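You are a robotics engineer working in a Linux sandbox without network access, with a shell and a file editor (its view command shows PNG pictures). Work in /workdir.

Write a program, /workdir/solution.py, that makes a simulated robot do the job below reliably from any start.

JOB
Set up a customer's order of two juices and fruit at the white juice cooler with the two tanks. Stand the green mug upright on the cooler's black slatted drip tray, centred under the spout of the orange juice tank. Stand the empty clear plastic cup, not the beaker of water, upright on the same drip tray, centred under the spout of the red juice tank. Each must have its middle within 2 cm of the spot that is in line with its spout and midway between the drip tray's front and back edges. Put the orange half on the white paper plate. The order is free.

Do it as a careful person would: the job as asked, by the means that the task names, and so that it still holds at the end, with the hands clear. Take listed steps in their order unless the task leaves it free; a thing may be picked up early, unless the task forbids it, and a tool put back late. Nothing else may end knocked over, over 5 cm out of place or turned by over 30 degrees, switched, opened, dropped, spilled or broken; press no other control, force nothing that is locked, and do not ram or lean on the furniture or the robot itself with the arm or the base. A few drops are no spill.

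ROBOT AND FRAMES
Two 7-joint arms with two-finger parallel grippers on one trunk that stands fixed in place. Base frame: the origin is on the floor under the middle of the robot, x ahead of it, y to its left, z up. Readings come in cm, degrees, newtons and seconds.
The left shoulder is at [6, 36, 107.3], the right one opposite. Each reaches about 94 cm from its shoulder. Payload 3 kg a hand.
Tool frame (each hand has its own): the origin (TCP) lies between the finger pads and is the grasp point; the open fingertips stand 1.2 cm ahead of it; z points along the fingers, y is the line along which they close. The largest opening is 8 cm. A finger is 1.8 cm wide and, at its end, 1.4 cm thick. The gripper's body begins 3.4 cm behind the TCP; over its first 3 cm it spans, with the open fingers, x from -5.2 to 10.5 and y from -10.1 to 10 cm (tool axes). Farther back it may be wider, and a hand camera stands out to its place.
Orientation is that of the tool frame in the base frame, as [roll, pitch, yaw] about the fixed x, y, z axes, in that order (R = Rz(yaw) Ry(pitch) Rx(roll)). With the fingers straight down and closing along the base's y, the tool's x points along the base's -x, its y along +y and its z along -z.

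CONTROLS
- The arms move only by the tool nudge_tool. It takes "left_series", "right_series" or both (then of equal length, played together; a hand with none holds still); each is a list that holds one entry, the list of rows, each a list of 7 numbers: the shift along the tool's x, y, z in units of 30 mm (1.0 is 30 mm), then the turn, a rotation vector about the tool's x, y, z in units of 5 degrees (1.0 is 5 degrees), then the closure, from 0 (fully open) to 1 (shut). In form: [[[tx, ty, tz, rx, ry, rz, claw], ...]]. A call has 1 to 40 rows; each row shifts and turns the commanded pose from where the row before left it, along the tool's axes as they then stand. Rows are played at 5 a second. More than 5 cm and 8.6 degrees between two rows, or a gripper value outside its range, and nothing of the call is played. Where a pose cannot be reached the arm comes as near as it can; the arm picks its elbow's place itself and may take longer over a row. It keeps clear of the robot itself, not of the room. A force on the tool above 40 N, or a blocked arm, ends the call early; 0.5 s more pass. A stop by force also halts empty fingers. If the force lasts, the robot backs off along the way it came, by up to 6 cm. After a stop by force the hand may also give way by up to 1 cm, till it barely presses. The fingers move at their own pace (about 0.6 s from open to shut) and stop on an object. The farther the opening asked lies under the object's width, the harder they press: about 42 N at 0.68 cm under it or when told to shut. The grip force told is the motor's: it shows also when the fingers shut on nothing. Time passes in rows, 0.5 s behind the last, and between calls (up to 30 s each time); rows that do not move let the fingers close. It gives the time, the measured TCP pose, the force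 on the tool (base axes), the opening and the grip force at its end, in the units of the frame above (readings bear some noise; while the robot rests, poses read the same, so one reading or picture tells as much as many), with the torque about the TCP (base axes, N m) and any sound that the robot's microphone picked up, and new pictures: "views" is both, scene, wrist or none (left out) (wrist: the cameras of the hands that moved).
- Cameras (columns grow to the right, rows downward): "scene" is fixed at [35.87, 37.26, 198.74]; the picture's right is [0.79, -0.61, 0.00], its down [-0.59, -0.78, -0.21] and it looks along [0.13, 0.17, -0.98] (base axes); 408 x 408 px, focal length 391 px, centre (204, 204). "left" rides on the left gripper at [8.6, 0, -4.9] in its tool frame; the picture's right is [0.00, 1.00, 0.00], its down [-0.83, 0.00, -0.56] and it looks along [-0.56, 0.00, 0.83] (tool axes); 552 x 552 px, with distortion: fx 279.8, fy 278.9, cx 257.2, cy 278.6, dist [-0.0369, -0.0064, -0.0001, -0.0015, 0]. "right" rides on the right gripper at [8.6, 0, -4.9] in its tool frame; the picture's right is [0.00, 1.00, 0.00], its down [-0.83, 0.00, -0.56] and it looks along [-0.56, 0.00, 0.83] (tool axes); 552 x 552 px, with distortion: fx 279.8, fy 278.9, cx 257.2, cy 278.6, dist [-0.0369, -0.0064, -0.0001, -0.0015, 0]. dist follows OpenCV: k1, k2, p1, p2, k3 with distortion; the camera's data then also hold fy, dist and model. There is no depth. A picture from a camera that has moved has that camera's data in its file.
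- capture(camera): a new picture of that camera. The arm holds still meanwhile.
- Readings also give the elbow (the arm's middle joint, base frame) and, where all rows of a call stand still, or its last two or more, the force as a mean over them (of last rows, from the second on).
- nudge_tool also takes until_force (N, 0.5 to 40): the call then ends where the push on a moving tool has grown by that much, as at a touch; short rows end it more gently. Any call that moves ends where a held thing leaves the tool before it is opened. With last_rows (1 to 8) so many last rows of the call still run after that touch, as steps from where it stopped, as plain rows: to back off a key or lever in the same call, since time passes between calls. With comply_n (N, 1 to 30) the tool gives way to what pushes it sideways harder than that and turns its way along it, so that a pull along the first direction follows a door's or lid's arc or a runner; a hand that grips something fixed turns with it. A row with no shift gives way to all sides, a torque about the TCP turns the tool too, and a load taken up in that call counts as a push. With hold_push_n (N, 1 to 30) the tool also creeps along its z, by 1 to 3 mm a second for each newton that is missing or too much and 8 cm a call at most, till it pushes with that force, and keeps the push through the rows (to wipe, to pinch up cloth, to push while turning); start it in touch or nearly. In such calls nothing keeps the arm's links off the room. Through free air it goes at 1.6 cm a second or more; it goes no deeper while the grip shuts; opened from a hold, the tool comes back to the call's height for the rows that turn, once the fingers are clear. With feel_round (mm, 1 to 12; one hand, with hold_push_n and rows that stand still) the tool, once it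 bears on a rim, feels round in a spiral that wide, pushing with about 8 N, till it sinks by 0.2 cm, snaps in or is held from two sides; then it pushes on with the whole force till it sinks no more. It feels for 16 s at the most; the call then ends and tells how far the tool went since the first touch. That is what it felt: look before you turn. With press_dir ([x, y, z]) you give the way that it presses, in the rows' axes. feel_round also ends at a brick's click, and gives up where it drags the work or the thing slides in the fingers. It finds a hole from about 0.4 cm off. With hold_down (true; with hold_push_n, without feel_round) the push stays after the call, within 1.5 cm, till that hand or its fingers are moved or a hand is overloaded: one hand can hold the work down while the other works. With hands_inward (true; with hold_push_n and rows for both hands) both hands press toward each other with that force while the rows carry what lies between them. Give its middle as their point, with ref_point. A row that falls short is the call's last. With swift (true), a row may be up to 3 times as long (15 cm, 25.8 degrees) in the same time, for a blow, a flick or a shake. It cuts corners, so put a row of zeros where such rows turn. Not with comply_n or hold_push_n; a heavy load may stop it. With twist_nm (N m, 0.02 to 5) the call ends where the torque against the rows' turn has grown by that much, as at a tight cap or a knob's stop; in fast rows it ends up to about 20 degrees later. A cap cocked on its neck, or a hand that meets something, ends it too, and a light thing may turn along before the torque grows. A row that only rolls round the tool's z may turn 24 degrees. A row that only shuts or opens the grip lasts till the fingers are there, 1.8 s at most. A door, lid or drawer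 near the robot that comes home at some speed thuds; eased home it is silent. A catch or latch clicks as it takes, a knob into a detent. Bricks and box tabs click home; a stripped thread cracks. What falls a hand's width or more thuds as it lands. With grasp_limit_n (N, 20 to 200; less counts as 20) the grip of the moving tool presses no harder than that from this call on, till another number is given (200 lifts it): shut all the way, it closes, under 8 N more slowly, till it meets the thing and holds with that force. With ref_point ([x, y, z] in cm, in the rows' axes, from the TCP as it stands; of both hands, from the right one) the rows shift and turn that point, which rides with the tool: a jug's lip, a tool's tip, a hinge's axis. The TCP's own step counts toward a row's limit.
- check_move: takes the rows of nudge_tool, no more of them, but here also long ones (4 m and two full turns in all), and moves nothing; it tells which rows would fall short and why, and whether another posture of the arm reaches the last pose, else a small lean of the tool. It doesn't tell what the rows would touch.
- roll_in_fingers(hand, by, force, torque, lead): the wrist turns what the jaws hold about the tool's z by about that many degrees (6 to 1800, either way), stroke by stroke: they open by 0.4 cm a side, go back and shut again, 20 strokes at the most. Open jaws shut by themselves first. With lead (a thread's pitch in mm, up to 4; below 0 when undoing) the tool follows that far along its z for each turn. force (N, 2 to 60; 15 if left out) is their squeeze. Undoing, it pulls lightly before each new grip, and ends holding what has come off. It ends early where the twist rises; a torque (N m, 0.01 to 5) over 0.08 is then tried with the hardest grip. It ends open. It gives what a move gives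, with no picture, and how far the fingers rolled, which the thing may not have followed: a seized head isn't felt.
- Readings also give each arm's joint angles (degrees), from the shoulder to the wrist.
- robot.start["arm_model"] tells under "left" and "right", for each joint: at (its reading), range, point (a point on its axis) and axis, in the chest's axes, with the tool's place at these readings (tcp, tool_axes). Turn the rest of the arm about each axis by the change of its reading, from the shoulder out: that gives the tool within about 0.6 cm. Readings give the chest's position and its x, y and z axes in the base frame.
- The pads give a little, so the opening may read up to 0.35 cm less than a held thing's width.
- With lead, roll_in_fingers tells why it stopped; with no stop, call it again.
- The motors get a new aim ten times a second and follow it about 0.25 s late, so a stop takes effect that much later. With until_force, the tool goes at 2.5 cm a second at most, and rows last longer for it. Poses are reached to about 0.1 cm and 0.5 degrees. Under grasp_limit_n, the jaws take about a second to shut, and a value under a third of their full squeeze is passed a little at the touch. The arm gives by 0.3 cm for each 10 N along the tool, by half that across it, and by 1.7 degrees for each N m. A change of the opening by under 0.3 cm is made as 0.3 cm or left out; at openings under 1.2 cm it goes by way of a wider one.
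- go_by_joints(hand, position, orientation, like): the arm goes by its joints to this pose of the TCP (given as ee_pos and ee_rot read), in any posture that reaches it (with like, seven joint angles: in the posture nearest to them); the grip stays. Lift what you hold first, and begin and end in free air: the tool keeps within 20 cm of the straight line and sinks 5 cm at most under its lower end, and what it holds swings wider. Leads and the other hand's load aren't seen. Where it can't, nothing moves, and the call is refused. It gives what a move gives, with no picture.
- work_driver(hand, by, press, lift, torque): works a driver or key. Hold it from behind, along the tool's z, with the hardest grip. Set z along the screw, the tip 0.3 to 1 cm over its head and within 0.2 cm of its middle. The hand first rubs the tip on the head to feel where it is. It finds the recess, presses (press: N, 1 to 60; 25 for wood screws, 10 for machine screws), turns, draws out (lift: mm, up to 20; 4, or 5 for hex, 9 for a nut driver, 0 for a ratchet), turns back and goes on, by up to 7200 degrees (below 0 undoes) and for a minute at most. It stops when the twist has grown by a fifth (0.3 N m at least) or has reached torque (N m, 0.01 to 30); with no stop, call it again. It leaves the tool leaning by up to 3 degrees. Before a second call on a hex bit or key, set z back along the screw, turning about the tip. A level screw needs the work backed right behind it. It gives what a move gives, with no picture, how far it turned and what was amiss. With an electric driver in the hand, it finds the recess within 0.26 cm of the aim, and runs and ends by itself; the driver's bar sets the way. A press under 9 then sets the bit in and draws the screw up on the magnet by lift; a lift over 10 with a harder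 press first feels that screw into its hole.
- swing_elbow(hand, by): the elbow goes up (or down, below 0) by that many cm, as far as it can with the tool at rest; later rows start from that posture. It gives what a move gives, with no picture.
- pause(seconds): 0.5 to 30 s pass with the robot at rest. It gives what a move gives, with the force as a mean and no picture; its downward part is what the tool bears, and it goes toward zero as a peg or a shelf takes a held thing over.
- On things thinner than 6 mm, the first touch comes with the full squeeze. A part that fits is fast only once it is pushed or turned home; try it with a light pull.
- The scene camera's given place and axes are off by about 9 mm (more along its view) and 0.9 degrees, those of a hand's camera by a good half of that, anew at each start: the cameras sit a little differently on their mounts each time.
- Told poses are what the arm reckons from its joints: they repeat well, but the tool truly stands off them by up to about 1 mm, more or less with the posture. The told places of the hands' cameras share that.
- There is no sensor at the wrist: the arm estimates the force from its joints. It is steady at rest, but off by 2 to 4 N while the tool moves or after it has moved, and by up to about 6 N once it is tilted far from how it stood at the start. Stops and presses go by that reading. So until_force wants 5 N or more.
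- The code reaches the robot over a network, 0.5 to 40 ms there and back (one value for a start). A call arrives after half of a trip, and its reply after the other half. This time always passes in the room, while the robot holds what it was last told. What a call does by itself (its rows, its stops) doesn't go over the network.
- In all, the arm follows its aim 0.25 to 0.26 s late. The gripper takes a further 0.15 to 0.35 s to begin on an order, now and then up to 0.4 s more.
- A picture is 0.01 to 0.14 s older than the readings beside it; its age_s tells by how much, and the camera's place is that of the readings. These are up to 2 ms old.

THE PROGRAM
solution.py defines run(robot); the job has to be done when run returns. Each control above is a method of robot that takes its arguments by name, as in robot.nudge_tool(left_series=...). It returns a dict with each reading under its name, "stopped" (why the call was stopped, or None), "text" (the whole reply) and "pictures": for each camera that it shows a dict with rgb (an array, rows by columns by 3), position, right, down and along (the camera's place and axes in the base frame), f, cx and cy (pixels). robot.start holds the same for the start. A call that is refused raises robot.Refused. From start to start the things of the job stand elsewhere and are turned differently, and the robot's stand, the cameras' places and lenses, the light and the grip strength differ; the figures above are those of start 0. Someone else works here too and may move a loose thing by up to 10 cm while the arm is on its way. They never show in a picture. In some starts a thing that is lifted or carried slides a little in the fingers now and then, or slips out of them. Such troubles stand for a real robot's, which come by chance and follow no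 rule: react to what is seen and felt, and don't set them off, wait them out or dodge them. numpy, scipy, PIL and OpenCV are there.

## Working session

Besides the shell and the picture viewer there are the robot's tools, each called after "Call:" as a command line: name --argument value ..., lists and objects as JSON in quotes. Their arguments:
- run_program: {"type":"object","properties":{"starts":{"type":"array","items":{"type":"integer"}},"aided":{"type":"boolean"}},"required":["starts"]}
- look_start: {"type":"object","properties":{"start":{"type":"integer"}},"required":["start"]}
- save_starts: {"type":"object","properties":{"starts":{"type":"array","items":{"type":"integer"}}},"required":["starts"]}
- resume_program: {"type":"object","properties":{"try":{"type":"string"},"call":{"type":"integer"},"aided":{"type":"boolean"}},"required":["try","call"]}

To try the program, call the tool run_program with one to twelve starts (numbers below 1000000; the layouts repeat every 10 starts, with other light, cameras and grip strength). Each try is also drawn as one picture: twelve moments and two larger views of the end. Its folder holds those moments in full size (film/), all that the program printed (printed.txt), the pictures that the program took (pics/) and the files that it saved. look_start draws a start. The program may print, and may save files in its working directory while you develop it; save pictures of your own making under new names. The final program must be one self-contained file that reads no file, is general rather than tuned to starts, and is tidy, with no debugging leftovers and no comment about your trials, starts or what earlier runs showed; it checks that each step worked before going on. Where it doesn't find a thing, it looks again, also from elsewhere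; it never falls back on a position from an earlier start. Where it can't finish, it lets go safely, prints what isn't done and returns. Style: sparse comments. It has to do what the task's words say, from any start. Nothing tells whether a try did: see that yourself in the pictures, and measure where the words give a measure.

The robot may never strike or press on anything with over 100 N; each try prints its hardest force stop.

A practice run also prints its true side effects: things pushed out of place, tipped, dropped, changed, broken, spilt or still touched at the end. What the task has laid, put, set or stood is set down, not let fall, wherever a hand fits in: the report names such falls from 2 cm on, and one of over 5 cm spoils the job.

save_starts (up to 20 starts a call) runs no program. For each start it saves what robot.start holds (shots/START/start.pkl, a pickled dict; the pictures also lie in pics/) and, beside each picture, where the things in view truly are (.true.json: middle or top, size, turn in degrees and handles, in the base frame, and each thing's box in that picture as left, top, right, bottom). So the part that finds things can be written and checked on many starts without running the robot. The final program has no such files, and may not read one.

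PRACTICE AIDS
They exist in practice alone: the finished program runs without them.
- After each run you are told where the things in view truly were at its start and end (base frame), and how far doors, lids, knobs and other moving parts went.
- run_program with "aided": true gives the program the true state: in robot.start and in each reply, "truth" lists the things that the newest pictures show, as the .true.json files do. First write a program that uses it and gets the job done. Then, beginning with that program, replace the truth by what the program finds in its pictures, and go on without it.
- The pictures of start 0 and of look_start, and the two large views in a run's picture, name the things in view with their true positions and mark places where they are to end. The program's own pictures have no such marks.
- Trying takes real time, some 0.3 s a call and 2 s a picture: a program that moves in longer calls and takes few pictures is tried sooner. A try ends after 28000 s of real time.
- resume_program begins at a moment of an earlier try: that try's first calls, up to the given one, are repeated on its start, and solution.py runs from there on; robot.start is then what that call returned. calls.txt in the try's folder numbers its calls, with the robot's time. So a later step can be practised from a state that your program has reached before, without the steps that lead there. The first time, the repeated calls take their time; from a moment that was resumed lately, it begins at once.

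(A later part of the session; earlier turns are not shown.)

```bash
cd /workdir; cat src/a_head.py; cat src/b_eyes.py | head -220
```

```text
"""Stands the mug and the clear cup under the juice cooler's spouts and puts the orange half on the plate.

Lengths are in cm, angles in degrees. Planning is done in the cooler's frame: the origin lies on the
floor under the middle of the drip tray, x points into the counter, y along it to the left, z up.
"""
import contextlib
import functools
import heapq
import itertools
from collections import namedtuple

import cv2
import numpy as np
from scipy import ndimage, optimize
from scipy.spatial.transform import Rotation

HANDS = ("left", "right")
UP = np.array([0.0, 0.0, 1.0])

COUNTER_Z = 80.0
COUNTER_EDGE = -7.5
TRAY_Z = 84.2
TRAY_HALF = np.array([5.3, 18.9])
SLAT_PITCH = 1.1
PADDLE_X, PADDLE_Z = 4.0, 99.9
SPOUT_SPREAD = 10.0
PLATE_FLOOR = 0.45
COOLER_BOXES = (
    ((-5.5, -19.3, 0.0), (6.0, 19.3, TRAY_Z)),
    ((5.7, -20.2, 0.0), (42.0, 20.2, 108.5)),
    ((0.2, -20.2, 108.0), (38.0, 20.2, 144.0)),
)
UNSURVEYED_BOXES = (
    ((0.2, -300.0, 0.0), (300.0, -20.2, 300.0)),
    ((10.0, 116.0, 0.0), (300.0, 300.0, 300.0)),
    ((63.0, -300.0, 0.0), (300.0, 300.0, 300.0)),
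)
SPOUT_BOXES = (
    ((3.5, -1.3, 99.7), (6.0, 1.3, 108.0)),
    ((1.3, -1.3, 104.5), (4.0, 1.3, 108.0)),
)

Kind = namedtuple("Kind", "radius height ring")
KINDS = {
    "cup": Kind(3.75, 9.6, 3.63),
    "mug": Kind(3.9, 9.5, 3.9),
    "orange": Kind(3.4, 3.4, 3.4),
    "plate": Kind(8.9, 1.8, 8.85),
    "beaker": Kind(4.0, 12.0, 3.9),
}
WATER_LEVEL = 8.9
HANDLE_REACH = 7.7
HANDLE_LOOP = np.array([(5.3, 8.0), (6.6, 7.2), (7.15, 5.5), (6.6, 3.8), (5.3, 3.0)])
MUG_RINGS = ((3.2, 0.0), (3.7, 0.4), (3.9, 9.5))
CUP_TAPER, CUP_BASE = 5.5, 2.83
MAX_OPENING = 8.0


class Trouble(Exception):
    """A step did not work; the job looks again and tries anew."""


class Blocked(Trouble):
    """A thing cannot be moved as things stand."""


def turned(spin):
    return cv2.Rodrigues(np.asarray(spin, float))[0]


def about_z(angle):
    return turned(np.radians(angle) * UP)


def toward(angle):
    angle = np.radians(angle)
    return np.stack([np.cos(angle), np.sin(angle), np.zeros_like(angle)], axis=-1)


def bearing(vector):
    return np.degrees(np.arctan2(vector[1], vector[0]))


def angle_between(a, b):
    return abs((a - b + 180) % 360 - 180)


def lattice(*axes):
    return np.stack(np.meshgrid(*axes, indexing="ij"), axis=-1).astype(float)


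def ground_at(points, margin=0.0):
    return np.where((np.abs(points[..., :2]) < TRAY_HALF + margin).all(axis=-1), TRAY_Z, COUNTER_Z)


def attitude(heading, tilt, lean=0.0, camera_on_top=False):
    """Tool axes for fingers that point `tilt` off straight down, towards `heading`."""
    axes = Rotation.from_euler("yxz", [180 - tilt, lean, heading], degrees=True).as_matrix()
    return axes @ about_z(180) if camera_on_top else axes


class Pose(namedtuple("Pose", "p R")):
    def moved(self, shift):
        return Pose(self.p + shift, self.R)

    def at(self, x=None, y=None, z=None):
        return Pose(np.array([old if new is None else new for old, new in zip(self.p, (x, y, z))]), self.R)

    def out(self, points):
        return points @ self.R.T + self.p

    def into(self, points):
        return (points - self.p) @ self.R

    def turn_to(self, other):
        return Rotation.from_matrix(self.R.T @ other.R).as_rotvec()

    def relative(self, other):
        return Pose(self.into(other.p), self.R.T @ other.R)

    def then(self, other):
        return Pose(self.out(other.p), self.R @ other.R)

    def steps_to(self, other, step, turn):
        spin = self.turn_to(other)
        count = max(np.linalg.norm(other.p - self.p) / step, np.degrees(np.linalg.norm(spin)) / turn)
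        count = max(1, int(np.ceil(count)))
        return [Pose(self.p + (other.p - self.p) * part, self.R @ turned(spin * part))
                for part in np.arange(1, count + 1) / count]

    def along(self, way, step, turn):
        return [pose for a, b in zip([self, *way], way) for pose in a.steps_to(b, step, turn)]


class Thing(namedtuple("Thing", "name foot handle guessed", defaults=(None, False))):
    """`foot` is the middle of the underside, `handle` the bearing of the mug's handle, which may be `guessed`."""

    @property
    def kind(self):
        return KINDS[self.name]

    @property
    def middle(self):
        """The foot of the middle of its outline, handle and all."""
        if self.handle is None:
            return self.foot
        return self.foot + (HANDLE_REACH - self.kind.radius) / 2 * toward(self.handle)

    def pillars(self):
        """Upright cylinders (foot, radius, height) that enclose it."""
        body = [(self.foot, self.kind.radius, self.kind.height)]
        if self.handle is None:
            return body
        return body + [(self.foot + reach * toward(self.handle) + 2 * UP, 1.0, 7.0) for reach in (5, HANDLE_REACH - 1)]

    def points(self):
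        ring = toward(np.arange(0, 360, 30.0))
        return np.vstack([foot + radius * ring + z * UP
                          for foot, radius, height in self.pillars() for z in (0, height / 2, height)])


def tipped(x, y, heading, tilt):
    """The pose of the mug's foot when its middle is over x, y and its mouth is tipped towards `heading`."""
    radius, height, _ = KINDS["mug"]
    axes = about_z(heading) @ turned((0, np.radians(tilt), 0))
    foot = np.array([x, y, 0]) - height / 2 * axes[:, 2] * (1, 1, 0)
    return Pose(foot + (ground_at(foot) + (radius - 0.15) * abs(axes[2, 0])) * UP, axes)


# ---------------------------------------------------------------- the robot's shape

def box_points(low, high, step=2.0):
    return lattice(*[np.linspace(a, b, 2 + int((b - a) / step)) for a, b in zip(low, high)]).reshape(-1, 3)


HAND_POINTS = np.vstack([
    box_points((-2.0, -9.2, -10.0), (2.0, 9.2, -3.5), 2.6),
    lattice((-1.0, 1.0), (-10.1, 10.1), (-10.0, -7.8, -5.6, -3.5)).reshape(-1, 3),
    box_points((-5.2, -1.7, -8.3), (-3.0, 1.7, -4.3)),
    [(x, y, z) for x, z in ((5.0, -7.8), (7.5, -6.3), (9.2, -4.6), (10.6, -6.6), (9.0, -8.2)) for y in (-1.6, 1.6)],
])
WRIST_BALLS = np.array([*((0, 0, z, 4.7) for z in (-13, -17, -21, -25)), (0, -7, -14, 2.5), (0, 7, -14, 2.5)])
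HAND_BALLS = np.array([(0, 0, -2, 5.0), (0, -7, -6.5, 4.5), (0, 7, -6.5, 4.5), (7.5, 0, -6.5, 4.0), (0, 0, -12, 6.0)])
# The forearm as balls: how far inward along the sixth joint's axis, how far back from the wrist, and the radius.
FOREARM_BALLS = np.array([(0, 0, 6), (7.5, 0, 6), (7.5, 9, 4), (4, 17, 5.5), (0, 24, 6), (0, 31, 6.5), (0, 38, 9)])
WRIST_BACK, WRIST_OFFSET, ARM_SPAN = 20.7, 8.8, (18.0, 71.9)
SHOULDER_RADIUS = 7.0
EASY_POSTURE = np.array([-45.0, -10, 0, 120, 0, 70, -30])
CAMERA_AT = np.array([8.6, 0.0, -4.9])


def finger_parts(opening):
    """Corner points of both fingers' tips and shanks in the tool frame."""
    tip = lattice((-0.9, 0.9), opening / 2 + np.array([0.0, 1.45]), (-0.6, 1.2)).reshape(-1, 3)
    knuckle = lattice((-1.2, 1.2), opening / 2 + np.array([0.9, 2.7]), (-3.4, -2.0)).reshape(-1, 3)
    shank = np.vstack([tip[(tip[:, 2] < 0) & (tip[:, 1] > opening / 2)], knuckle])
    return [part * (1, side, 1) for side in (-1, 1) for part in (tip, shank)]


# ---------------------------------------------------------------- pictures

def blurred(image, sigma):
    return cv2.GaussianBlur(image, (0, 0), sigma)


def sample(layer, pixels):
    flat = np.resize(pixels.astype(np.float32).reshape(-1, 2), (pixels.size // 2048 + 1, 1024, 2))
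    values = cv2.remap(layer, flat, None, cv2.INTER_LINEAR, borderMode=cv2.BORDER_REPLICATE)
    return values.reshape(-1, *layer.shape[2:])[:pixels.size // 2].reshape(*pixels.shape[:-1], *layer.shape[2:])


def normals_of(line):
    """Unit vectors across a run of pixels."""
    along = np.gradient(line, axis=-2)
    return along[..., ::-1] * (1, -1) / (np.linalg.norm(along, axis=-1, keepdims=True) + 1e-9)


def polish(score, guess, scales):
    """Climbs to the nearest maximum of `score`."""
    simplex = np.vstack([guess, guess + np.diag(scales)])
    best = optimize.minimize(lambda values: -score(values), guess, method="Nelder-Mead",
                             options=dict(initial_simplex=simplex, xatol=0.01, fatol=1e-4))
    return best.x, -best.fun


class View:
    """A picture with its camera's lens and its pose in the given frame."""

    def __init__(self, picture, frame):
        self.rgb = picture["rgb"].astype(np.float32)
        self.shade = np.log(self.rgb.mean(axis=2) + 8)
        axes = np.column_stack([picture[key] for key in ("right", "down", "along")])
        self.camera = frame.relative(Pose(np.array(picture["position"]), axes))
        self.focus = np.array([picture["f"], picture.get("fy", picture["f"])])
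        self.centre = np.array([picture["cx"], picture["cy"]])
        self.lens = picture.get("dist", np.zeros(5))
        self.free = np.zeros(self.shade.shape, np.float32)
        self.free[3:-3, 3:-3] = 1

    def image_of(self, local):
        k1, k2, p1, p2, k3 = self.lens
        depth = np.maximum(local[..., 2], 0.01)
        x, y = np.clip(local[..., 0] / depth, -9, 9), np.clip(local[..., 1] / depth, -9, 9)
        square = np.minimum(x * x + y * y, 2.5)
        radial = 1 + square * (k1 + square * (k2 + square * k3))
        bent = np.stack([x * radial + 2 * p1 * x * y + p2 * (square + 2 * x * x),
                         y * radial + 2 * p2 * x * y + p1 * (square + 2 * y * y)], axis=-1)
        return bent * self.focus + self.centre

    def pixels(self, points):
        return self.image_of(self.camera.into(points))

    def sees(self, points):
        return sample(self.free, self.pixels(points)) > 0.5

    def behind_cooler(self, points):
        sights = np.linspace(self.camera.p, points, 30)[:-2]
        return np.any([((sights > low) & (sights < high)).all(axis=-1) for low, high in COOLER_BOXES], axis=(0, 1))

    def grain(self):
        """How the edges and lines run at each pixel, as a doubled angle; faint ones count nearly in full."""
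        dy, dx = np.gradient(blurred(self.shade, 0.85))
        noise = np.percentile(dx * dx + dy * dy, 35)
        tensor = blurred(np.dstack([dx * dx - dy * dy, 2 * dx * dy, dx * dx + dy * dy]), 1.4)
        return tensor[..., :2] / (tensor[..., 2:] + noise) * self.free[..., None]

    def tints(self):
        cast = np.median((self.rgb + 8) / np.exp(self.shade)[..., None], axis=(0, 1))
        red, green, blue = np.moveaxis(blurred(self.rgb, 0.8) / cast, 2, 0)
        orange = np.minimum((red - blue) / (red + 10) - 0.4, (red - green) / (red + 10) - 0.15)
        return {"mug": np.clip(((green - np.maximum(red, blue)) / (green + 10) - 0.12) / 0.15, 0, 1),
                "orange": np.clip(orange / 0.15, 0, 1), "water": np.log((blue + 8) / (red + 8))}

    def follows(self, line):
        """How well the picture's edges follow each run of points."""
        at = self.pixels(line)
        x, y = np.moveaxis(normals_of(at), -1, 0)
        grain = sample(self.grain, at)
        return (grain[..., 0] * (x * x - y * y) + grain[..., 1] * 2 * x * y).mean(axis=-1)

    def shows(self, layer, points):
        return sample(layer * self.free, self.pixels(points)).mean(axis=-1)

    def beside(self, points, margin):
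        """0 where these points' hull shows, and `margin` pixels round it; else 1."""
        outline = cv2.convexHull(self.pixels(points).reshape(-1, 2).round().astype(np.int32))
        mask = cv2.fillConvexPoly(np.ones_like(self.free), outline, 0)
        return cv2.polylines(mask, [outline], True, 0, 2 * margin + 1)

    def mask_hand(self, pose, opening):
        for part in [*finger_parts(opening), box_points((-3, -5.5, -3.4), (2.9, 5.5, -3.0))]:
            self.free *= self.beside(pose.out(part), 4)


def camera_fix(view, pose, opening):
    """How a hand's camera really sits on its mount, from where the dark finger pads show, and how well that fits."""
    inner, outer = opening / 2 + 0.35, opening / 2 + 1.02
    corners = np.array([(0.96, inner, 0.85), (0.96, outer, 0.85), (0.96, outer, -0.61),
                        (-0.96, outer, -0.61), (-0.96, inner, -0.61)])
    pad = np.vstack([np.linspace(a, b, count + 2)[1:-1] for a, b, count in zip(corners, corners[1:], (4, 10, 10, 4))])
    pads = view.camera.into(pose.out(np.stack([pad, pad[::-1] * (1, -1, 1)])))
    across = normals_of(view.image_of(pads))

    def contrast(shade, local, reach):
        at = view.image_of(local)
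        step = sample(shade, at + reach * across) - sample(shade, at - reach * across)
        return np.tanh(step / 0.8).mean(axis=-1)

    shifts = lattice(*[np.arange(-1.8, 1.81, 0.15)] * 3).reshape(-1, 1, 1, 3)
    rough = contrast(blurred(view.shade, 2), pads - shifts, 4.0).min(axis=-1)
    shade = blurred(view.shade, 1)
    values, fit = polish(lambda v: contrast(shade, Pose(v[:3], about_z(v[3])).into(pads), 1.5).mean(),
                         np.r_[shifts[rough.argmax()].ravel(), 0.0], (0.08, 0.08, 0.08, 0.4))
    return Pose(values[:3], about_z(values[3])), fit


# ---------------------------------------------------------------- finding the cooler

def find_tray(views):
    """The cooler's frame, roughly, from the slats of its drip tray; None if they don't show."""
    cell = 0.25
    plane = lattice(np.arange(15, 125, cell), np.arange(-100, 100, cell), [TRAY_Z])[:, :, 0]
    ripples = []
    for view in views:
        shade = sample(view.shade, view.pixels(plane))
        ripples.append(np.clip(shade - blurred(shade, 2), -0.15, 0.15) * view.sees(plane))
    window = lattice(*[np.arange(-24.0, 25)] * 2, [0])[:, :, 0]
    best = (0.3, None)
    for heading in np.arange(-85.0, 86, 5):
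        phase = (2 * np.pi / SLAT_PITCH * plane @ toward(heading + 90)).astype(np.float32)
        wave = np.dstack([np.cos(phase), np.sin(phase)])
        echoes = [blurred(ripple[..., None] * wave, 5)[::4, ::4] for ripple in ripples]
        strength = np.linalg.norm(echoes, axis=-1).max(axis=0)
        beyond = (np.abs(window @ about_z(heading))[..., :2] - TRAY_HALF).max(axis=2)
        inside, around = beyond < -0.7, (beyond > 0.7) & (beyond < 4)
        fit = cv2.filter2D(np.tanh(strength / 0.03), -1, inside / inside.sum() - around / around.sum())
        if fit.max() > best[0]:
            best = fit.max(), Pose(plane[::4, ::4].reshape(-1, 3)[fit.argmax()] * (1, 1, 0), about_z(heading))
    return best[1]


def cooler_edges():
    """Pairs of points on the dark and the light side of the tray's and the paddles' edges."""
    back, side = TRAY_HALF
    edges = [((back, -16, TRAY_Z), (back, 16, TRAY_Z), (0.4, 0, 0)),
             ((-back, -16, TRAY_Z), (-back, 16, TRAY_Z), (0.3, 0, 0))]
    for sign in (1, -1):
        y = sign * SPOUT_SPREAD
        edges += [((-4, sign * side, TRAY_Z), (4, sign * side, TRAY_Z), (0, sign * 0.35, 0)),
                  ((PADDLE_X, y - 0.7, PADDLE_Z), (PADDLE_X, y + 0.7, PADDLE_Z), (0, 0, -0.4))]
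        edges += [((PADDLE_X, y + flank, PADDLE_Z + 0.5), (PADDLE_X, y + flank, PADDLE_Z + 3), (0, lighter, 0))
                  for flank, lighter in ((1.1, 0.4), (-1.1, -0.4))]
    return np.array([[np.linspace(a, b, 8) + way * np.array(lighter) for a, b, lighter in edges] for way in (-1, 1)])


def fit_cooler(view):
    """From a view of its front: the cooler's frame and the y of each juice's spout, or None."""
    def contrast(points):
        values = sample(shade, view.pixels(points))
        return np.tanh((values[..., 1, :, :] - values[..., 0, :, :]) / 0.5).mean(axis=(-1, -2))

    def frame(x, y, turn):
        return Pose(np.array([x, y, 0.0]), about_z(turn))

    def score(values):
        """The last value is a nod of the camera on its mount, which would otherwise pass for a change in distance."""
        nod = turned(np.radians(values[3]) * view.camera.R[:, 0])
        return contrast((frame(*values[:3]).out(edges) - view.camera.p) @ nod + view.camera.p)

    edges, shade, steps = cooler_edges(), blurred(view.shade, 1), (0.15, 0.15, 0.7, 0.3)
    shifts, fits = lattice(*[np.arange(-6, 6.1, 0.3)] * 2, [0]).reshape(-1, 1, 1, 1, 3), []
    for turn in np.arange(-7.5, 7.6, 1.5):
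        rough = contrast(edges @ about_z(turn).T + shifts)
        fits.append(polish(score, np.r_[shifts[rough.argmax()].ravel()[:2], turn, 0.0], steps))
    values, fit = polish(score, max(fits, key=lambda found: found[1])[0], steps)
    site, yellowness = frame(*values[:3]), {}
    for y in (SPOUT_SPREAD, -SPOUT_SPREAD):
        tank = site.out(box_points((1, y - 5, 110.5), (1, y + 5, 114)))
        if fit < 0.65 or not view.sees(tank).any():
            return None
        red, green, blue = np.median(sample(view.rgb, view.pixels(tank[view.sees(tank)])), axis=0)
        yellowness[y] = (green - blue) / (red + 1)
    if max(yellowness.values()) - min(yellowness.values()) < 0.08:
        return None
    return site, dict(zip(("red", "orange"), sorted(yellowness, key=yellowness.get)))


# ---------------------------------------------------------------- finding the things

def arc(feet, radius, height, middle, half, count):
    angles = np.asarray(middle)[..., None] + half * (np.arange(count) * 2 + 1 - count) / count
    return feet[:, None] + radius * toward(angles) + height * UP


def wall_outline(view, feet, low, high, height):
    """The two side lines of an upright cone, and the bearing and half the width of the wall that shows."""
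    eye = view.camera.p - feet
    facing = bearing(eye.T)
    half = np.degrees(np.arccos(np.minimum((low + (high - low) * eye[:, 2] / height) / np.hypot(*eye[:, :2].T), 1)))
    part = np.linspace(0.15, 0.9, 6)[:, None]
    sides = [feet[:, None] + (low + (high - low) * part) * toward(facing + way * half)[:, None] + height * part * UP
             for way in (1, -1)]
    return sides, facing, half


def vessel_fit(view, feet, low, high, height):
    sides = wall_outline(view, feet, low, high, height)[0]
    return 0.7 * view.follows(arc(feet, high, height, 0.0, 180, 28)) + 0.15 * sum(map(view.follows, sides))


def cup_fit(view, feet):
    """A faint rim and sides. From low down the base tells more than the rim; on the tray the cup lightens the slots."""
    _, height, ring = KINDS["cup"]
    edges = vessel_fit(view, feet, CUP_BASE, ring, height)
    sides, facing, half = wall_outline(view, feet, CUP_BASE, ring, height)
```

```bash
cd /workdir; cat src/b_eyes.py | tail -n +221
```

```text
    if feet[0, 2] < TRAY_Z - 1:
        if view.camera.p[2] > COUNTER_Z + height + 15:
            return edges
        base = view.follows(arc(feet, CUP_BASE, 0.0, facing, 75, 10))
        return 0.5 * edges + 0.1 * sum(map(view.follows, sides)) + 0.3 * base
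    pitch = int(SLAT_PITCH * view.focus[0] / np.linalg.norm(feet.mean(axis=0) - view.camera.p)) | 1
    slots = cv2.morphologyEx(blurred(view.shade, 0.7), cv2.MORPH_OPEN, np.ones((pitch, pitch)))

    def lightness(out):
        line = np.hstack([arc(feet, CUP_BASE + out, 0.0, facing, 75, 8),
                          arc(feet, CUP_BASE + 0.2 + out, 2.0, facing, 2 * half[:, None], 2)])
        return sample(slots, view.pixels(line))

    return 0.6 * edges + 0.55 * np.tanh((lightness(-0.5) - lightness(0.5)) / 0.4).mean(axis=-1)


def beaker_fit(view, feet):
    """A taller clear vessel with a water surface that is bluer than what is round it."""
    _, height, ring = KINDS["beaker"]
    facing, blue = bearing((view.camera.p - feet).T), view.tints["water"]
    wall = np.hstack([arc(feet, CUP_BASE, z, facing, 60, 4) for z in (3.0, 5.5)])
    surface, around = (view.shows(blue, arc(feet, radius, WATER_LEVEL, 0.0, 180, 8)) for radius in (2.4, 5.0))
    water = np.tanh((surface - np.maximum(view.shows(blue, wall), around)) / 0.04)
    level = view.follows(arc(feet, 3.3, WATER_LEVEL, 0.0, 180, 20))
    base = view.follows(arc(feet, CUP_BASE, 0.0, facing, 75, 8))
    return 0.5 * vessel_fit(view, feet, CUP_BASE, ring, height) + 0.25 * level + 0.2 * base + 0.25 * water


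def mug_fit(view, feet):
    """A rim over a green wall, with no green inside it."""
    radius, height, _ = KINDS["mug"]
    facing, green = bearing((view.camera.p - feet).T), view.tints["mug"]
    wall = np.hstack([arc(feet, radius, z, facing, 60, 5) for z in (3.0, 7.5)])
    colour = view.shows(green, wall) - view.shows(green, arc(feet, 2.6, height, 0.0, 180, 8))
    return 0.5 * vessel_fit(view, feet, radius - 0.2, radius, height) + 0.5 * colour


def plate_fit(view, feet):
    """A rim that is lighter inside than outside, but for where the steel glares."""
    _, height, ring = KINDS["plate"]
    rim = arc(feet, ring, height, 0.0, 180, 32)
    seen = view.sees(rim)
    inside, outside = (sample(view.shade, view.pixels(arc(feet, ring + way, height, 0.0, 180, 32)))
                       for way in (-0.6, 0.6))
    lighter = np.tanh((inside - outside) / 0.15)
    lighter = (np.maximum(lighter, -0.4 * lighter) * seen).mean(axis=-1)
    return (view.follows(rim) + lighter) / 2 / np.maximum(seen.mean(axis=-1), 0.45)


def dome_outline(view, feet, radius):
    sight = feet - view.camera.p
    span = np.linalg.norm(sight, axis=1)[:, None, None]
    sight = sight[:, None] / span
    level = np.cross(sight, UP)
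    level /= np.linalg.norm(level, axis=-1, keepdims=True) + 1e-9
    around = toward(np.arange(0, 360, 18.0))
    ball = around[:, :1] * level + around[:, 1:2] * np.cross(level, sight)
    ball = ball * np.sqrt(np.maximum(1 - (radius / span) ** 2, 0)) - sight * radius / span
    base = around[:, :1] * level + around[:, 1:2] * np.cross(UP, level)
    return feet[:, None] + radius * np.where(ball[..., 2:] > 0, ball, base)


def orange_fit(view, feet):
    """Orange inside a dome's outline and not around it."""
    shows = [view.shows(view.tints["orange"], dome_outline(view, feet, KINDS["orange"].radius * scale))
             for scale in (0.5, 0.85, 0.97, 1.05, 1.2)]
    return sum(shows[:3]) / 3 - sum(shows[3:]) / 2


FITS = {"plate": plate_fit, "orange": orange_fit, "mug": mug_fit, "beaker": beaker_fit, "cup": cup_fit}
FOUND = {"plate": 0.48, "orange": 0.35, "mug": 0.45, "beaker": 0.3, "cup": 0.45}
SURE = {"plate": 0.5, "orange": 0.55, "mug": 0.72, "cup": 0.5}
COUNTER_GRID = lattice(np.arange(COUNTER_EDGE, 54, 0.4), np.arange(21, 102, 0.4), [COUNTER_Z])[:, :, 0]
TRAY_GRID = lattice(np.arange(-5, 3, 0.4), np.arange(-18, 18, 0.4), [TRAY_Z])[:, :, 0]


def fit_map(view, name, feet, taken):
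    """The fit at each of these feet that no other thing has taken, and the share of the thing that would show there."""
    flat, kind = feet.reshape(-1, 3), KINDS[name]
    share = view.sees(arc(flat, kind.radius, kind.height, 0.0, 180, 12)).mean(axis=1)
    share[share < 0.3] = 0
    for other in taken:
        apart = np.linalg.norm((flat - other.foot)[:, :2], axis=1) - kind.radius - other.kind.radius
        if name == "beaker":
            share[apart < 0.5] = 0
        elif "plate" not in (name, other.name):
            share[apart < -1.5] = 0
    fit = np.zeros(len(flat))
    if share.any():
        fit[share > 0] = FITS[name](view, flat[share > 0])
    return fit.reshape(feet.shape[:-1]), share.reshape(feet.shape[:-1])


def agreed_map(views, name, feet, taken):
    """The fit over several views; the near ones count most."""
    total, weight = 0.0, 0.25
    for view in views:
        fit, share = fit_map(view, name, feet, taken)
        share = share * np.minimum(45 / np.linalg.norm(feet - view.camera.p, axis=-1), 1.2) ** 3
        total, weight = total + ndimage.maximum_filter(fit * share, 3), weight + ndimage.maximum_filter(share, 3)
    return blurred(total / weight, 0.6)


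def search(views, name, taken, grids):
    """The thing wherever it stands on these grids of feet, or None."""
    best = (FOUND[name], None)
    for feet in grids:
        score = agreed_map(views, name, feet, taken)
        if name == "cup" and feet is COUNTER_GRID:
            score[ndimage.maximum_filter(agreed_map(views, "beaker", feet, taken), 9) > score - 0.1] = 0
        if score.max() > best[0]:
            best = score.max(), feet.reshape(-1, 3)[score.argmax()]
    if best[1] is None:
        return None
    return mug_at(views, best[1]) if name == "mug" else Thing(name, best[1])


def pinpoint(view, thing, reach, taken):
    """The thing as one close view shows it, within `reach` of where it should be, or None."""
    name, offsets = thing.name, np.arange(-reach, reach + 0.01, 0.25)
    around = thing.foot + lattice(offsets, offsets, [0]).reshape(-1, 3)
    on_tray = (np.abs(around[:, :2]) < TRAY_HALF).all(axis=1)
    on_counter = (around[:, 0] > COUNTER_EDGE) & (around[:, 1] > TRAY_HALF[1] + 2)
    best = (SURE[name], None)
    for feet, z in ((around[on_tray], TRAY_Z), (around[on_counter], COUNTER_Z)):
        feet[:, 2] = z
        fit = fit_map(view, name, feet, taken)[0] if len(feet) else np.zeros(1)
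        if fit.max() > best[0] - 0.15:
            guess = feet[fit.argmax(), :2]
            place, top = polish(lambda xy: FITS[name](view, np.array([[*xy, z]]))[0], guess, (0.1, 0.1))
            if top > best[0]:
                best = top, np.array([*place, z])
    if best[1] is None:
        return None
    return mug_at([view], best[1], thing) if name == "mug" else Thing(name, best[1])


def mug_at(views, foot, known=None):
    """The mug with its handle where green shows beside its body; where none does, as it was known."""
    bearings = np.arange(-180.0, 180, 5)
    loop = foot + toward(bearings)[:, None] * HANDLE_LOOP[:, :1] + HANDLE_LOOP[:, 1:] * UP
    loop = np.hstack([loop + aside * toward(bearings + 90)[:, None] for aside in (-0.45, 0, 0.45)])
    body, votes = foot + (Thing("mug", foot).points() - foot) * (1.1, 1.1, 1), 0.0
    for view in views:
        green = sample((view.tints["mug"] - 0.25) * view.beside(body, 2) * view.free, view.pixels(loop))
        votes = votes + (green * ~view.behind_cooler(loop)).mean(axis=1)
    votes = ndimage.gaussian_filter1d(votes, 1.0, mode="wrap")
    off = angle_between(bearings, known.handle if known else bearings)
    stayed = known and np.linalg.norm(foot - known.foot) < 2 and votes[off < 15].max() > -0.08
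    if stayed and not known.guessed:
        votes[off > 40] -= 0.08
    if votes.max() > 0.2:
        return Thing("mug", foot, bearings[votes.argmax()])
    return known._replace(foot=foot) if stayed else Thing("mug", foot, bearings[(votes - 0.002 * off).argmax()], True)


def fallen_mug(views, near):
    """How the mug leans or lies about here, as the arguments of `tipped`; None if no fallen mug shows."""
    def score(values):
        """The wall overlaps the green, and the pale ends follow the edges; the underside is the smaller one."""
        pose, total = tipped(*values[:3], min(values[3], 90)), 0.0
        rings = pose.out(shape)
        for view, green in zip(views, greens):
            wall, eye = view.free * (1 - view.beside(rings, 0)), pose.into(view.camera.p)[2]
            if not 0 < eye < KINDS["mug"].height:
                wall *= view.beside(rings[0 if eye <= 0 else -1], 0)
            total += 2 * np.vdot(wall, green) / (wall.sum() + green.sum() + 1)
            total += 0.2 * view.follows(rings[[0, -1]]).sum()
        return total / len(views) - 0.01 * max(values[3] - 90, 0)

    shape = np.array([radius * toward(np.arange(0, 360, 15.0)) + z * UP for radius, z in MUG_RINGS])
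    around = near + lattice(*[np.arange(-15, 15.1)] * 2, [5]).reshape(-1, 3)
    middle = around[sum(sample(blurred(view.tints["mug"], 20), view.pixels(around)) for view in views).argmax()]
    greens = [view.tints["mug"] * view.free * (1 - view.beside(box_points(middle - 8, middle + 8, 20), 0))
              for view in views]
    fits = [polish(score, np.r_[middle[:2], heading, tilt], (1, 1, 15, -15))
            for heading, tilt in [(0, 8), (90, 8), *itertools.product(range(-180, 180, 45), (45, 90))]]
    (x, y, heading, tilt), fit = max(fits, key=lambda found: found[1])
    return np.array([x, y, heading + 180 * (tilt < 0), min(abs(tilt), 90)]) if fit > 0.92 and abs(tilt) > 10 else None


def bare_counter(view):
    """The pixels that show nothing but the steel top: smooth, of its hue and joined to its front strip."""
    top = box_points((COUNTER_EDGE + 1, 21, COUNTER_Z), (56, 112, COUNTER_Z), 3)
    top = top[view.sees(top)]
    if len(top) < 20:
        return np.zeros_like(view.free)
    at = view.pixels(top)
    dy, dx = np.gradient(blurred(view.shade, 1.3))
    slope = np.hypot(dx, dy)
    hue = np.log(blurred(view.rgb, 2) + 8)
    hue -= hue.mean(axis=2, keepdims=True)
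    smooth = ((slope < 0.008 + 2 * np.median(sample(slope, at))) & (view.free > view.beside(top, 6))
              & (np.linalg.norm(hue - np.median(sample(hue, at), axis=0), axis=2) < 0.12))
    smooth = ndimage.binary_opening(smooth, iterations=3)
    parts, _ = ndimage.label(smooth)
    column, row = at[top[:, 0] < max(top[:, 0].min() + 6, 14)].round().astype(int).T
    return ndimage.binary_dilation(np.isin(parts, parts[row, column]) & smooth, iterations=2).astype(np.float32)
```

```bash
cd /workdir; cat src/c_room.py
```

```text
# ---------------------------------------------------------------- what is in the way

def outside_by(beyond):
    return np.linalg.norm(np.maximum(beyond, 0), axis=-1) + np.minimum(beyond.max(axis=-1), 0)


def from_things(points, things):
    least = np.full(points.shape[:-1], np.inf)
    for foot, radius, height in (pillar for thing in things for pillar in thing.pillars()):
        away = points - foot
        beyond = np.stack([np.hypot(away[..., 0], away[..., 1]) - radius, away[..., 2] - height], axis=-1)
        least = np.minimum(least, outside_by(beyond))
    return least


class Room:
    """Distances to the cooler, to the known things and to whatever else stands on the counter."""

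    CELL, BORDER = 1.5, 9
    VOXELS = lattice(np.arange(COUNTER_EDGE + 3, 63, CELL), np.arange(24, 116, CELL),
                     np.arange(COUNTER_Z + 0.5, 106, CELL))

    def __init__(self):
        self.spouts = {}
        self.things = {}
        self.glasses = []
        self.slack = 0.0
        self.empty, self.filled, self.hidden = np.zeros((3, *self.VOXELS.shape[:-1]), bool)
        self.gather_clutter()

    def others(self, *names):
        return [thing for name, thing in self.things.items() if name not in names]

    def carve(self, view):
        """Space is empty where the bare counter shows through it; known things hide what lies behind them."""
        plain = view.free.copy()
        for thing in self.things.values():
            plain *= view.beside(thing.points(), 5) if view.sees(thing.points()).any() else 1
        plain *= view.beside(box_points((*COOLER_BOXES[1][0][:2], COUNTER_Z), COOLER_BOXES[1][1], 10), 5)
        at = view.pixels(self.VOXELS)
        bare, shown = sample(bare_counter(view), at) > 0.5, sample(plain, at) > 0.5
        self.empty |= bare & shown
        self.filled |= shown
        self.hidden |= view.sees(self.VOXELS) & ~shown
        for thing in self.things.values():
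            self.empty |= np.linalg.norm((self.VOXELS - thing.foot)[..., :2], axis=-1) < thing.kind.radius + 1.5
        self.gather_clutter()

    def note_glasses(self, views):
        """The counter shows through clear vessels, so whatever looks like one is noted apart."""
        self.glasses = []
        for _ in range(6):
            glass = search(views, "beaker", [*self.things.values(), *self.glasses], [COUNTER_GRID[15:, 12:]])
            if not glass:
                break
            self.glasses.append(glass)

    def gather_clutter(self):
        unseen = ~self.hidden & (self.VOXELS[..., 2] < 102)
        standing = np.logical_and.accumulate(~self.empty & (self.filled | unseen), axis=2)
        standing = np.pad(standing, ((self.BORDER, self.BORDER), (self.BORDER, self.BORDER), (0, self.BORDER)))
        inside, outside = ndimage.distance_transform_edt(standing), ndimage.distance_transform_edt(~standing)
        self.clutter = self.CELL * np.where(standing, 0.5 - inside, outside - 0.5)

    def boxes(self):
        spouts = [np.add(box, (0, y, 0)) for y in self.spouts.values() for box in SPOUT_BOXES]
        return [*COOLER_BOXES, *UNSURVEYED_BOXES, *spouts]

    def distance(self, points, skip=()):
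        cells = (points - self.VOXELS[0, 0, 0]) / self.CELL + (self.BORDER, self.BORDER, 0)
        least = ndimage.map_coordinates(self.clutter, np.moveaxis(cells, -1, 0), order=1, mode="nearest")
        least = np.minimum(least, from_things(points, self.glasses)) + self.slack
        for low, high in self.boxes():
            least = np.minimum(least, outside_by(np.maximum(low - points, points - high)))
        return np.minimum(least, from_things(points, self.others(*skip)))

    def gaps(self, points, skip=()):
        """Distances as above, or to the counter itself."""
        counter = np.hypot(np.maximum(COUNTER_EDGE - points[..., 0], 0), np.maximum(points[..., 2] - COUNTER_Z, 0))
        return np.minimum(self.distance(points, skip), counter)

    def ball_gaps(self, balls):
        return (self.gaps(balls[..., :3]) - balls[..., 3]).min(axis=-1)

    def hand_gaps(self, poses, opening, skip=()):
        """The gap that the hand keeps at each pose."""
        return np.hstack([self.distance(placed(poses, np.vstack(finger_parts(opening))), skip),
                          self.gaps(placed(poses, HAND_POINTS), skip),
                          self.gaps(placed(poses, WRIST_BALLS[:, :3]), skip) - WRIST_BALLS[:, 3]]).min(axis=1)


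def placed(poses, points):
    return np.array([pose.out(points) for pose in poses])


def after_getaway(gaps):
    """The least of these gaps; getting away from a tight start doesn't count."""
    return gaps[np.argmax(np.append(np.diff(gaps) < -0.05, True)):].min()


# ---------------------------------------------------------------- moving

FOREARM_ROOM, AMPLE_ROOM = 0.8, 7.0
HELD_WIDTH = {"cup": (0.12, 1.6), "mug": (0.12, 1.6), "orange": (4.5, 7.5)}
RESTS = ((32, 68, 118, 20), (15, 78, 118, 45), (38, 52, 120, 0), (0, 80, 122, 70))


def joint_steps(corners, step):
    return [joints for a, b in zip(corners, corners[1:])
            for joints in np.linspace(a, b, 2 + int(np.abs(b - a).max() / step))[1:]]


class Arm:
    def __init__(self, job, hand):
        self.job, self.hand = job, hand
        self.side = 1 if hand == "left" else -1
        self.model = {key: np.array(value) for key, value in job.robot.start["arm_model"][hand].items()}
        self.chest = Pose(np.array(job.state["chest position"]), np.array(job.state["chest axes"]).T)
        self.claw = 0.0
        self.parked = False
        self.dice = np.random.default_rng(0)
        self.fix, self.fix_fit = Pose(np.zeros(3), np.eye(3)), 0.5

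    def reading(self, name):
        return self.job.state[f"{self.hand}_{name}"]

    @property
    def other(self):
        return self.job.arms[1 - HANDS.index(self.hand)]

    @property
    def joints(self):
        return np.array(self.reading("joint angles"))

    @property
    def pose(self):
        axes = Rotation.from_euler("xyz", self.reading("ee_rot"), degrees=True).as_matrix()
        return self.job.site.relative(Pose(np.array(self.reading("ee_pos")), axes))

    @property
    def shoulder(self):
        return self.job.site.into(self.chest.out(self.model["point"][0]))

    def view(self, picture=None):
        view = View(picture or self.job.robot.capture(camera=self.hand)["pictures"][self.hand], self.job.site)
        opening = self.reading("width")
        if opening > MAX_OPENING - 0.3:
            fix, fit = camera_fix(view, self.pose, opening)
            if fit > self.fix_fit:
                self.fix, self.fix_fit = fix, fit
        view.camera = view.camera.then(self.fix)
        view.mask_hand(self.pose, opening)
        return view

    def ease(self, pose):
        """How far the arm is from being fully folded or fully stretched."""
        inward = self.shoulder - (pose.p - WRIST_BACK * pose.R[:, 2])
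        along = inward @ pose.R[:, 2]
        span = np.hypot(along, np.sqrt(max(inward @ inward - along ** 2, 0)) - WRIST_OFFSET)
        return min(span - ARM_SPAN[0], ARM_SPAN[1] - span)

    def chain(self, joints):
        """The joints' points and axes and the tool's pose at these joint angles."""
        link, points, axes = self.job.site.relative(self.chest), [], []
        for point, axis, angle in zip(self.model["point"], self.model["axis"], np.radians(joints - self.model["at"])):
            points.append(link.out(point))
            axes.append(link.R @ axis)
            turn = turned(axis * angle)
            link = link.then(Pose(point - turn @ point, turn))
        return np.array(points), np.array(axes), link.then(Pose(self.model["tcp"], self.model["tool_axes"].T))

    def leverage(self, joints):
        """The tool's pose, and how each joint shifts (in m) and turns it."""
        points, axes, tool = self.chain(joints)
        return tool, np.vstack([np.cross(axes, tool.p - points).T / 100, axes.T])

    def solve(self, joints, goal, rounds=8):
        """The joint angles for the goal that lie nearest to these, or None."""
        low, high = self.model["range"].T
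        for _ in range(rounds):
            tool, effect = self.leverage(joints)
            miss = np.r_[(goal.p - tool.p) / 100, tool.R @ tool.turn_to(goal)]
            if np.linalg.norm(miss) < 0.004:
                break
            for _ in range(2):
                step = np.degrees(effect.T @ np.linalg.solve(effect @ effect.T + 1e-4 * np.eye(6), miss))
                effect = effect * ((joints + step > low) & (joints + step < high))
            joints = np.clip(joints + np.clip(step, -20, 20), low, high)
        return joints if np.linalg.norm(miss) < 0.015 else None

    def postures(self, way, joints=None):
        """The joint angles along the way, as the arm moves them as little as it can, and whether it gets to the end."""
        found = [self.joints if joints is None else joints]
        for goal in self.pose.along(way, 2.5, 6):
            joints = self.solve(found[-1], goal)
            if joints is None:
                return found, False
            found.append(joints)
        return found, True

    def swings(self):
        """Other postures for the present pose, each with how much higher its elbow lies."""
        def rise(joints):
            return self.chain(joints)[0][3, 2] - self.chain(self.joints)[0][3, 2]

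        for way in (1, -1):
            joints = self.joints
            for _ in range(6):
                idle = 12 * np.linalg.svd(self.leverage(joints)[1])[2][-1]
                idle *= np.sign(way * (rise(joints + idle) - rise(joints - idle)))
                swung = self.solve(np.clip(joints + idle, *self.model["range"].T), self.pose)
                if swung is None or way * (rise(swung) - rise(joints)) < 0.2:
                    break
                joints = swung
                yield rise(joints), joints

    def balls(self, joints):
        """The forearm and then the hand as balls: x, y, z and radius."""
        points, axes, tool = self.chain(joints)
        back = axes[4] * np.sign(axes[4] @ (points[3] - points[5]))
        forearm = points[5] + FOREARM_BALLS[:, :2] @ (-self.side * axes[5], back)
        return np.c_[np.vstack([forearm, tool.out(HAND_BALLS[:, :3])]), np.r_[FOREARM_BALLS[:, 2], HAND_BALLS[:, 3]]]

    def forearm_gap(self, postures):
        balls = np.array([self.balls(joints) for joints in postures])
        return after_getaway(self.job.room.ball_gaps(balls[:, :len(FOREARM_BALLS)]))

    def room_along(self, way, joints=None):
        """The least gap that the forearm keeps on a way that the arm can follow."""
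        postures, whole = self.postures(way, joints)
        return self.forearm_gap(postures) if whole else -np.inf

    def gap_to_other(self, postures):
        own = np.array([self.balls(joints) for joints in postures])[:, :, None]
        other = self.other.balls(self.other.joints)
        gaps = np.linalg.norm(own[..., :3] - other[:, :3], axis=-1) - own[..., 3] - other[:, 3]
        return after_getaway(gaps.min(axis=(1, 2)))

    def rows(self, poses):
        return [[*map(float, a.into(b.p) / 3), *map(float, np.degrees(a.turn_to(b)) / 5), self.claw]
                for a, b in zip([self.pose, *poses], poses)]

    def can_follow(self, way):
        postures, whole = self.postures(way)
        if not whole or self.gap_to_other(postures) < 5:
            return False
        try:
            reply = self.job.robot.check_move(**{f"{self.hand}_series": [self.rows(way)]})
        except self.job.robot.Refused:
            return False
        return "fall short" not in reply["text"]

    def play(self, rows, **options):
        self.parked = False
        for first in range(0, len(rows), 40):
            options[f"{self.hand}_series"] = [rows[first:first + 40]]
            try:
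                self.job.state = self.job.robot.nudge_tool(**options)
            except self.job.robot.Refused as refusal:
                return str(refusal)
            if self.job.state["stopped"]:
                return self.job.state["stopped"]
        return None

    def move(self, way, step, **options):
        """Follows a short way and tells why it was stopped, if it was."""
        return self.play(self.rows(self.pose.along(way, step, 1.9 * step)), **options)

    def travel(self, way, step, **options):
        """Follows a long way. The arm picks its own posture, so the forearm's room is checked on the go."""
        poses = self.pose.along(way, step, 1.9 * step)
        while poses:
            self.make_room(poses)
            count = int(max(3 * self.forearm_gap(self.postures(poses)[0]), 5) / step)
            stretch, poses = poses[:count], poses[count:]
            if self.forearm_gap(self.postures(stretch)[0]) < FOREARM_ROOM:
                return "no room for the forearm"
            stopped = self.play(self.rows(stretch), **options)
            if stopped:
                return stopped
        return None

    def make_room(self, way):
        """Swings the elbow if the forearm has little room on this way and that leaves it more."""
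        present = self.room_along(way)
        if present > 3:
            return
        choices = [(min(self.room_along(way, joints), 6) - 0.03 * np.abs(joints - self.joints).max(), rise)
                   for rise, joints in self.swings()
                   if self.forearm_gap([joints]) > 2 and self.gap_to_other([joints]) > 5]
        room, rise = max(choices, default=(-np.inf, 0))
        if room > present + 0.5:
            with contextlib.suppress(self.job.robot.Refused):
                self.job.state = self.job.robot.swing_elbow(hand=self.hand, by=float(rise))

    def arrived(self, pose, within=0.6):
        now = self.pose
        return np.linalg.norm(now.p - pose.p) < within and np.degrees(np.linalg.norm(now.turn_to(pose))) < 5 * within

    def go(self, way, step=4.0, within=0.6, **options):
        stopped = self.travel(way, step, **options)
        if not stopped and not self.arrived(way[-1], within / 2) and self.arrived(way[-1], 4.0):
            stopped = self.move(way[-1:], step / 2, **options)
        if stopped or not self.arrived(way[-1], within):
            raise Trouble(f"the {self.hand} hand did not get there ({stopped or 'out of reach'})")

    def set_opening(self, opening, **options):
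        self.claw = 1 - opening / MAX_OPENING
        self.play([[0, 0, 0, 0, 0, 0, self.claw]] * 3, **options)

    def holds(self, name):
        low, high = HELD_WIDTH[name]
        return low < self.reading("width") < high

    def ways_to(self, goal):
        """Ways for the empty hand: direct, over the top, and round through the aisle."""
        start = self.pose
        high = max(start.p[2], goal.p[2])
        shapes = [[start, goal], [start, start.at(z=high), goal.at(z=high), goal]]
        for z, lane in itertools.product((high, max(high, 110) + 2), (None, -14.0, -22.0)):
            first, last = (pose.at(x=lane and min(lane, pose.p[0]), z=z) for pose in (start, goal))
            shapes += [[start, first, last, goal], [start, start.at(z=z), first, last, goal.at(z=z), goal]]
        for shape in shapes:
            half = len(shape) // 2
            before, after = shape[half - 1], shape[half]
            middle = Pose((before.p + after.p) / 2, before.R @ turned(before.turn_to(after) / 2))
            yield [*shape[1:half], middle, *shape[half:]]
            if np.linalg.norm(before.turn_to(after)) > np.radians(100):
                yield [*shape[1:half], Pose(middle.p, middle.R @ about_z(180)), *shape[half:]]

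    def clear_ways(self, goal, opening):
        """Those of the ways on which the hand keeps its distance."""
        start, room = self.pose, self.job.room
        needed = min(2.0, room.hand_gaps([start, goal], opening).min() - 0.3)
        clear = (way for way in self.ways_to(goal) if room.hand_gaps(start.along(way, 2.5, 10), opening).min() > needed)
        return itertools.islice(clear, 5)

    def route(self, goal):
        return next((way for way in self.clear_ways(goal, self.reading("width"))
                     if self.room_along(way) > 1.5 and self.can_follow(way)), None)

    def roomy(self, postures):
        """Whether the arm keeps well away from everything, with the hand above the counter and ahead of the trunk."""
        balls = np.array([self.balls(joints) for joints in postures])
        middles, radii = balls[:, len(FOREARM_BALLS):, :3], HAND_BALLS[:, 3]
        from_shoulder = middles - self.shoulder
        from_shoulder[..., 2] = np.maximum(from_shoulder[..., 2], 0)
        gaps = [np.linalg.norm(from_shoulder, axis=-1) - radii - SHOULDER_RADIUS,
                middles[..., 2] - radii - COUNTER_Z, self.job.site.out(middles)[..., 0] + 15]
        gaps = [self.job.room.ball_gaps(balls), *(gap.min(axis=1) for gap in gaps)]
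        return min(*map(after_getaway, gaps), self.gap_to_other(postures)) > 5

    def unwind(self, goal):
        """Goes by its joints to an easy posture at the goal, in a roundabout way where the straight one has no room."""
        easy = self.solve(EASY_POSTURE, goal, 40)
        if easy is None or self.arrived(goal, 3.0) and np.abs(easy - self.joints).max() < 25:
            return
        for spread in np.linspace(0, 80, 200):
            bend = np.clip((self.joints + easy) / 2 + self.dice.normal(0, spread, 7), *0.95 * self.model["range"].T)
            corners = [self.joints, bend, easy] if spread else [self.joints, easy]
            if self.roomy([self.joints, *joint_steps(corners, 4)]):
                break
        else:
            return
        # On a long move go_by_joints may take a way of its own, so it is given short ones.
        with contextlib.suppress(self.job.robot.Refused):
            for joints in joint_steps(corners, 30):
                pose = self.job.site.then(self.chain(joints)[2])
                self.job.state = self.job.robot.go_by_joints(
                    hand=self.hand, position=pose.p.tolist(), like=joints.tolist(),
                    orientation=Rotation.from_matrix(pose.R).as_euler("xyz", degrees=True).tolist())
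                if self.job.state["stopped"] or np.abs(self.joints - joints).max() > 15:
                    break

    def park(self):
        """Draws back to the robot's side."""
        rests = [self.job.site.relative(Pose(np.array([x, self.side * y, z]), attitude(self.side * heading, 0)))
                 for x, y, z, heading in RESTS]
        rests = [rest for rest in rests if self.job.room.hand_gaps([rest], MAX_OPENING)[0] > 8]
        for _ in range(4):
            if self.parked or not rests:
                return
            way = next(filter(None, map(self.route, rests)), None)
            if way:
                self.travel(way, 4.0)
            else:
                self.back_away()
            rest = way[-1] if way else rests[0]
            self.unwind(rest)
            self.parked = self.arrived(rest, 3.0)

    def back_away(self):
        """Takes the hand a little way out from whatever it is near."""
        goals = [self.pose.moved((x, y, z)) for x in (-9, -5, 0) for y in (0, -7, 7) for z in (3, 8)]
        gaps = self.job.room.hand_gaps([*goals, self.pose], self.reading("width"))
        goals = [goal for gap, goal in zip(gaps, goals) if gaps[-1] < 8 and gap > gaps[-1] + 2]
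        way = next(filter(None, map(self.route, goals)), None)
        if way:
            self.travel(way, 4.0)
```

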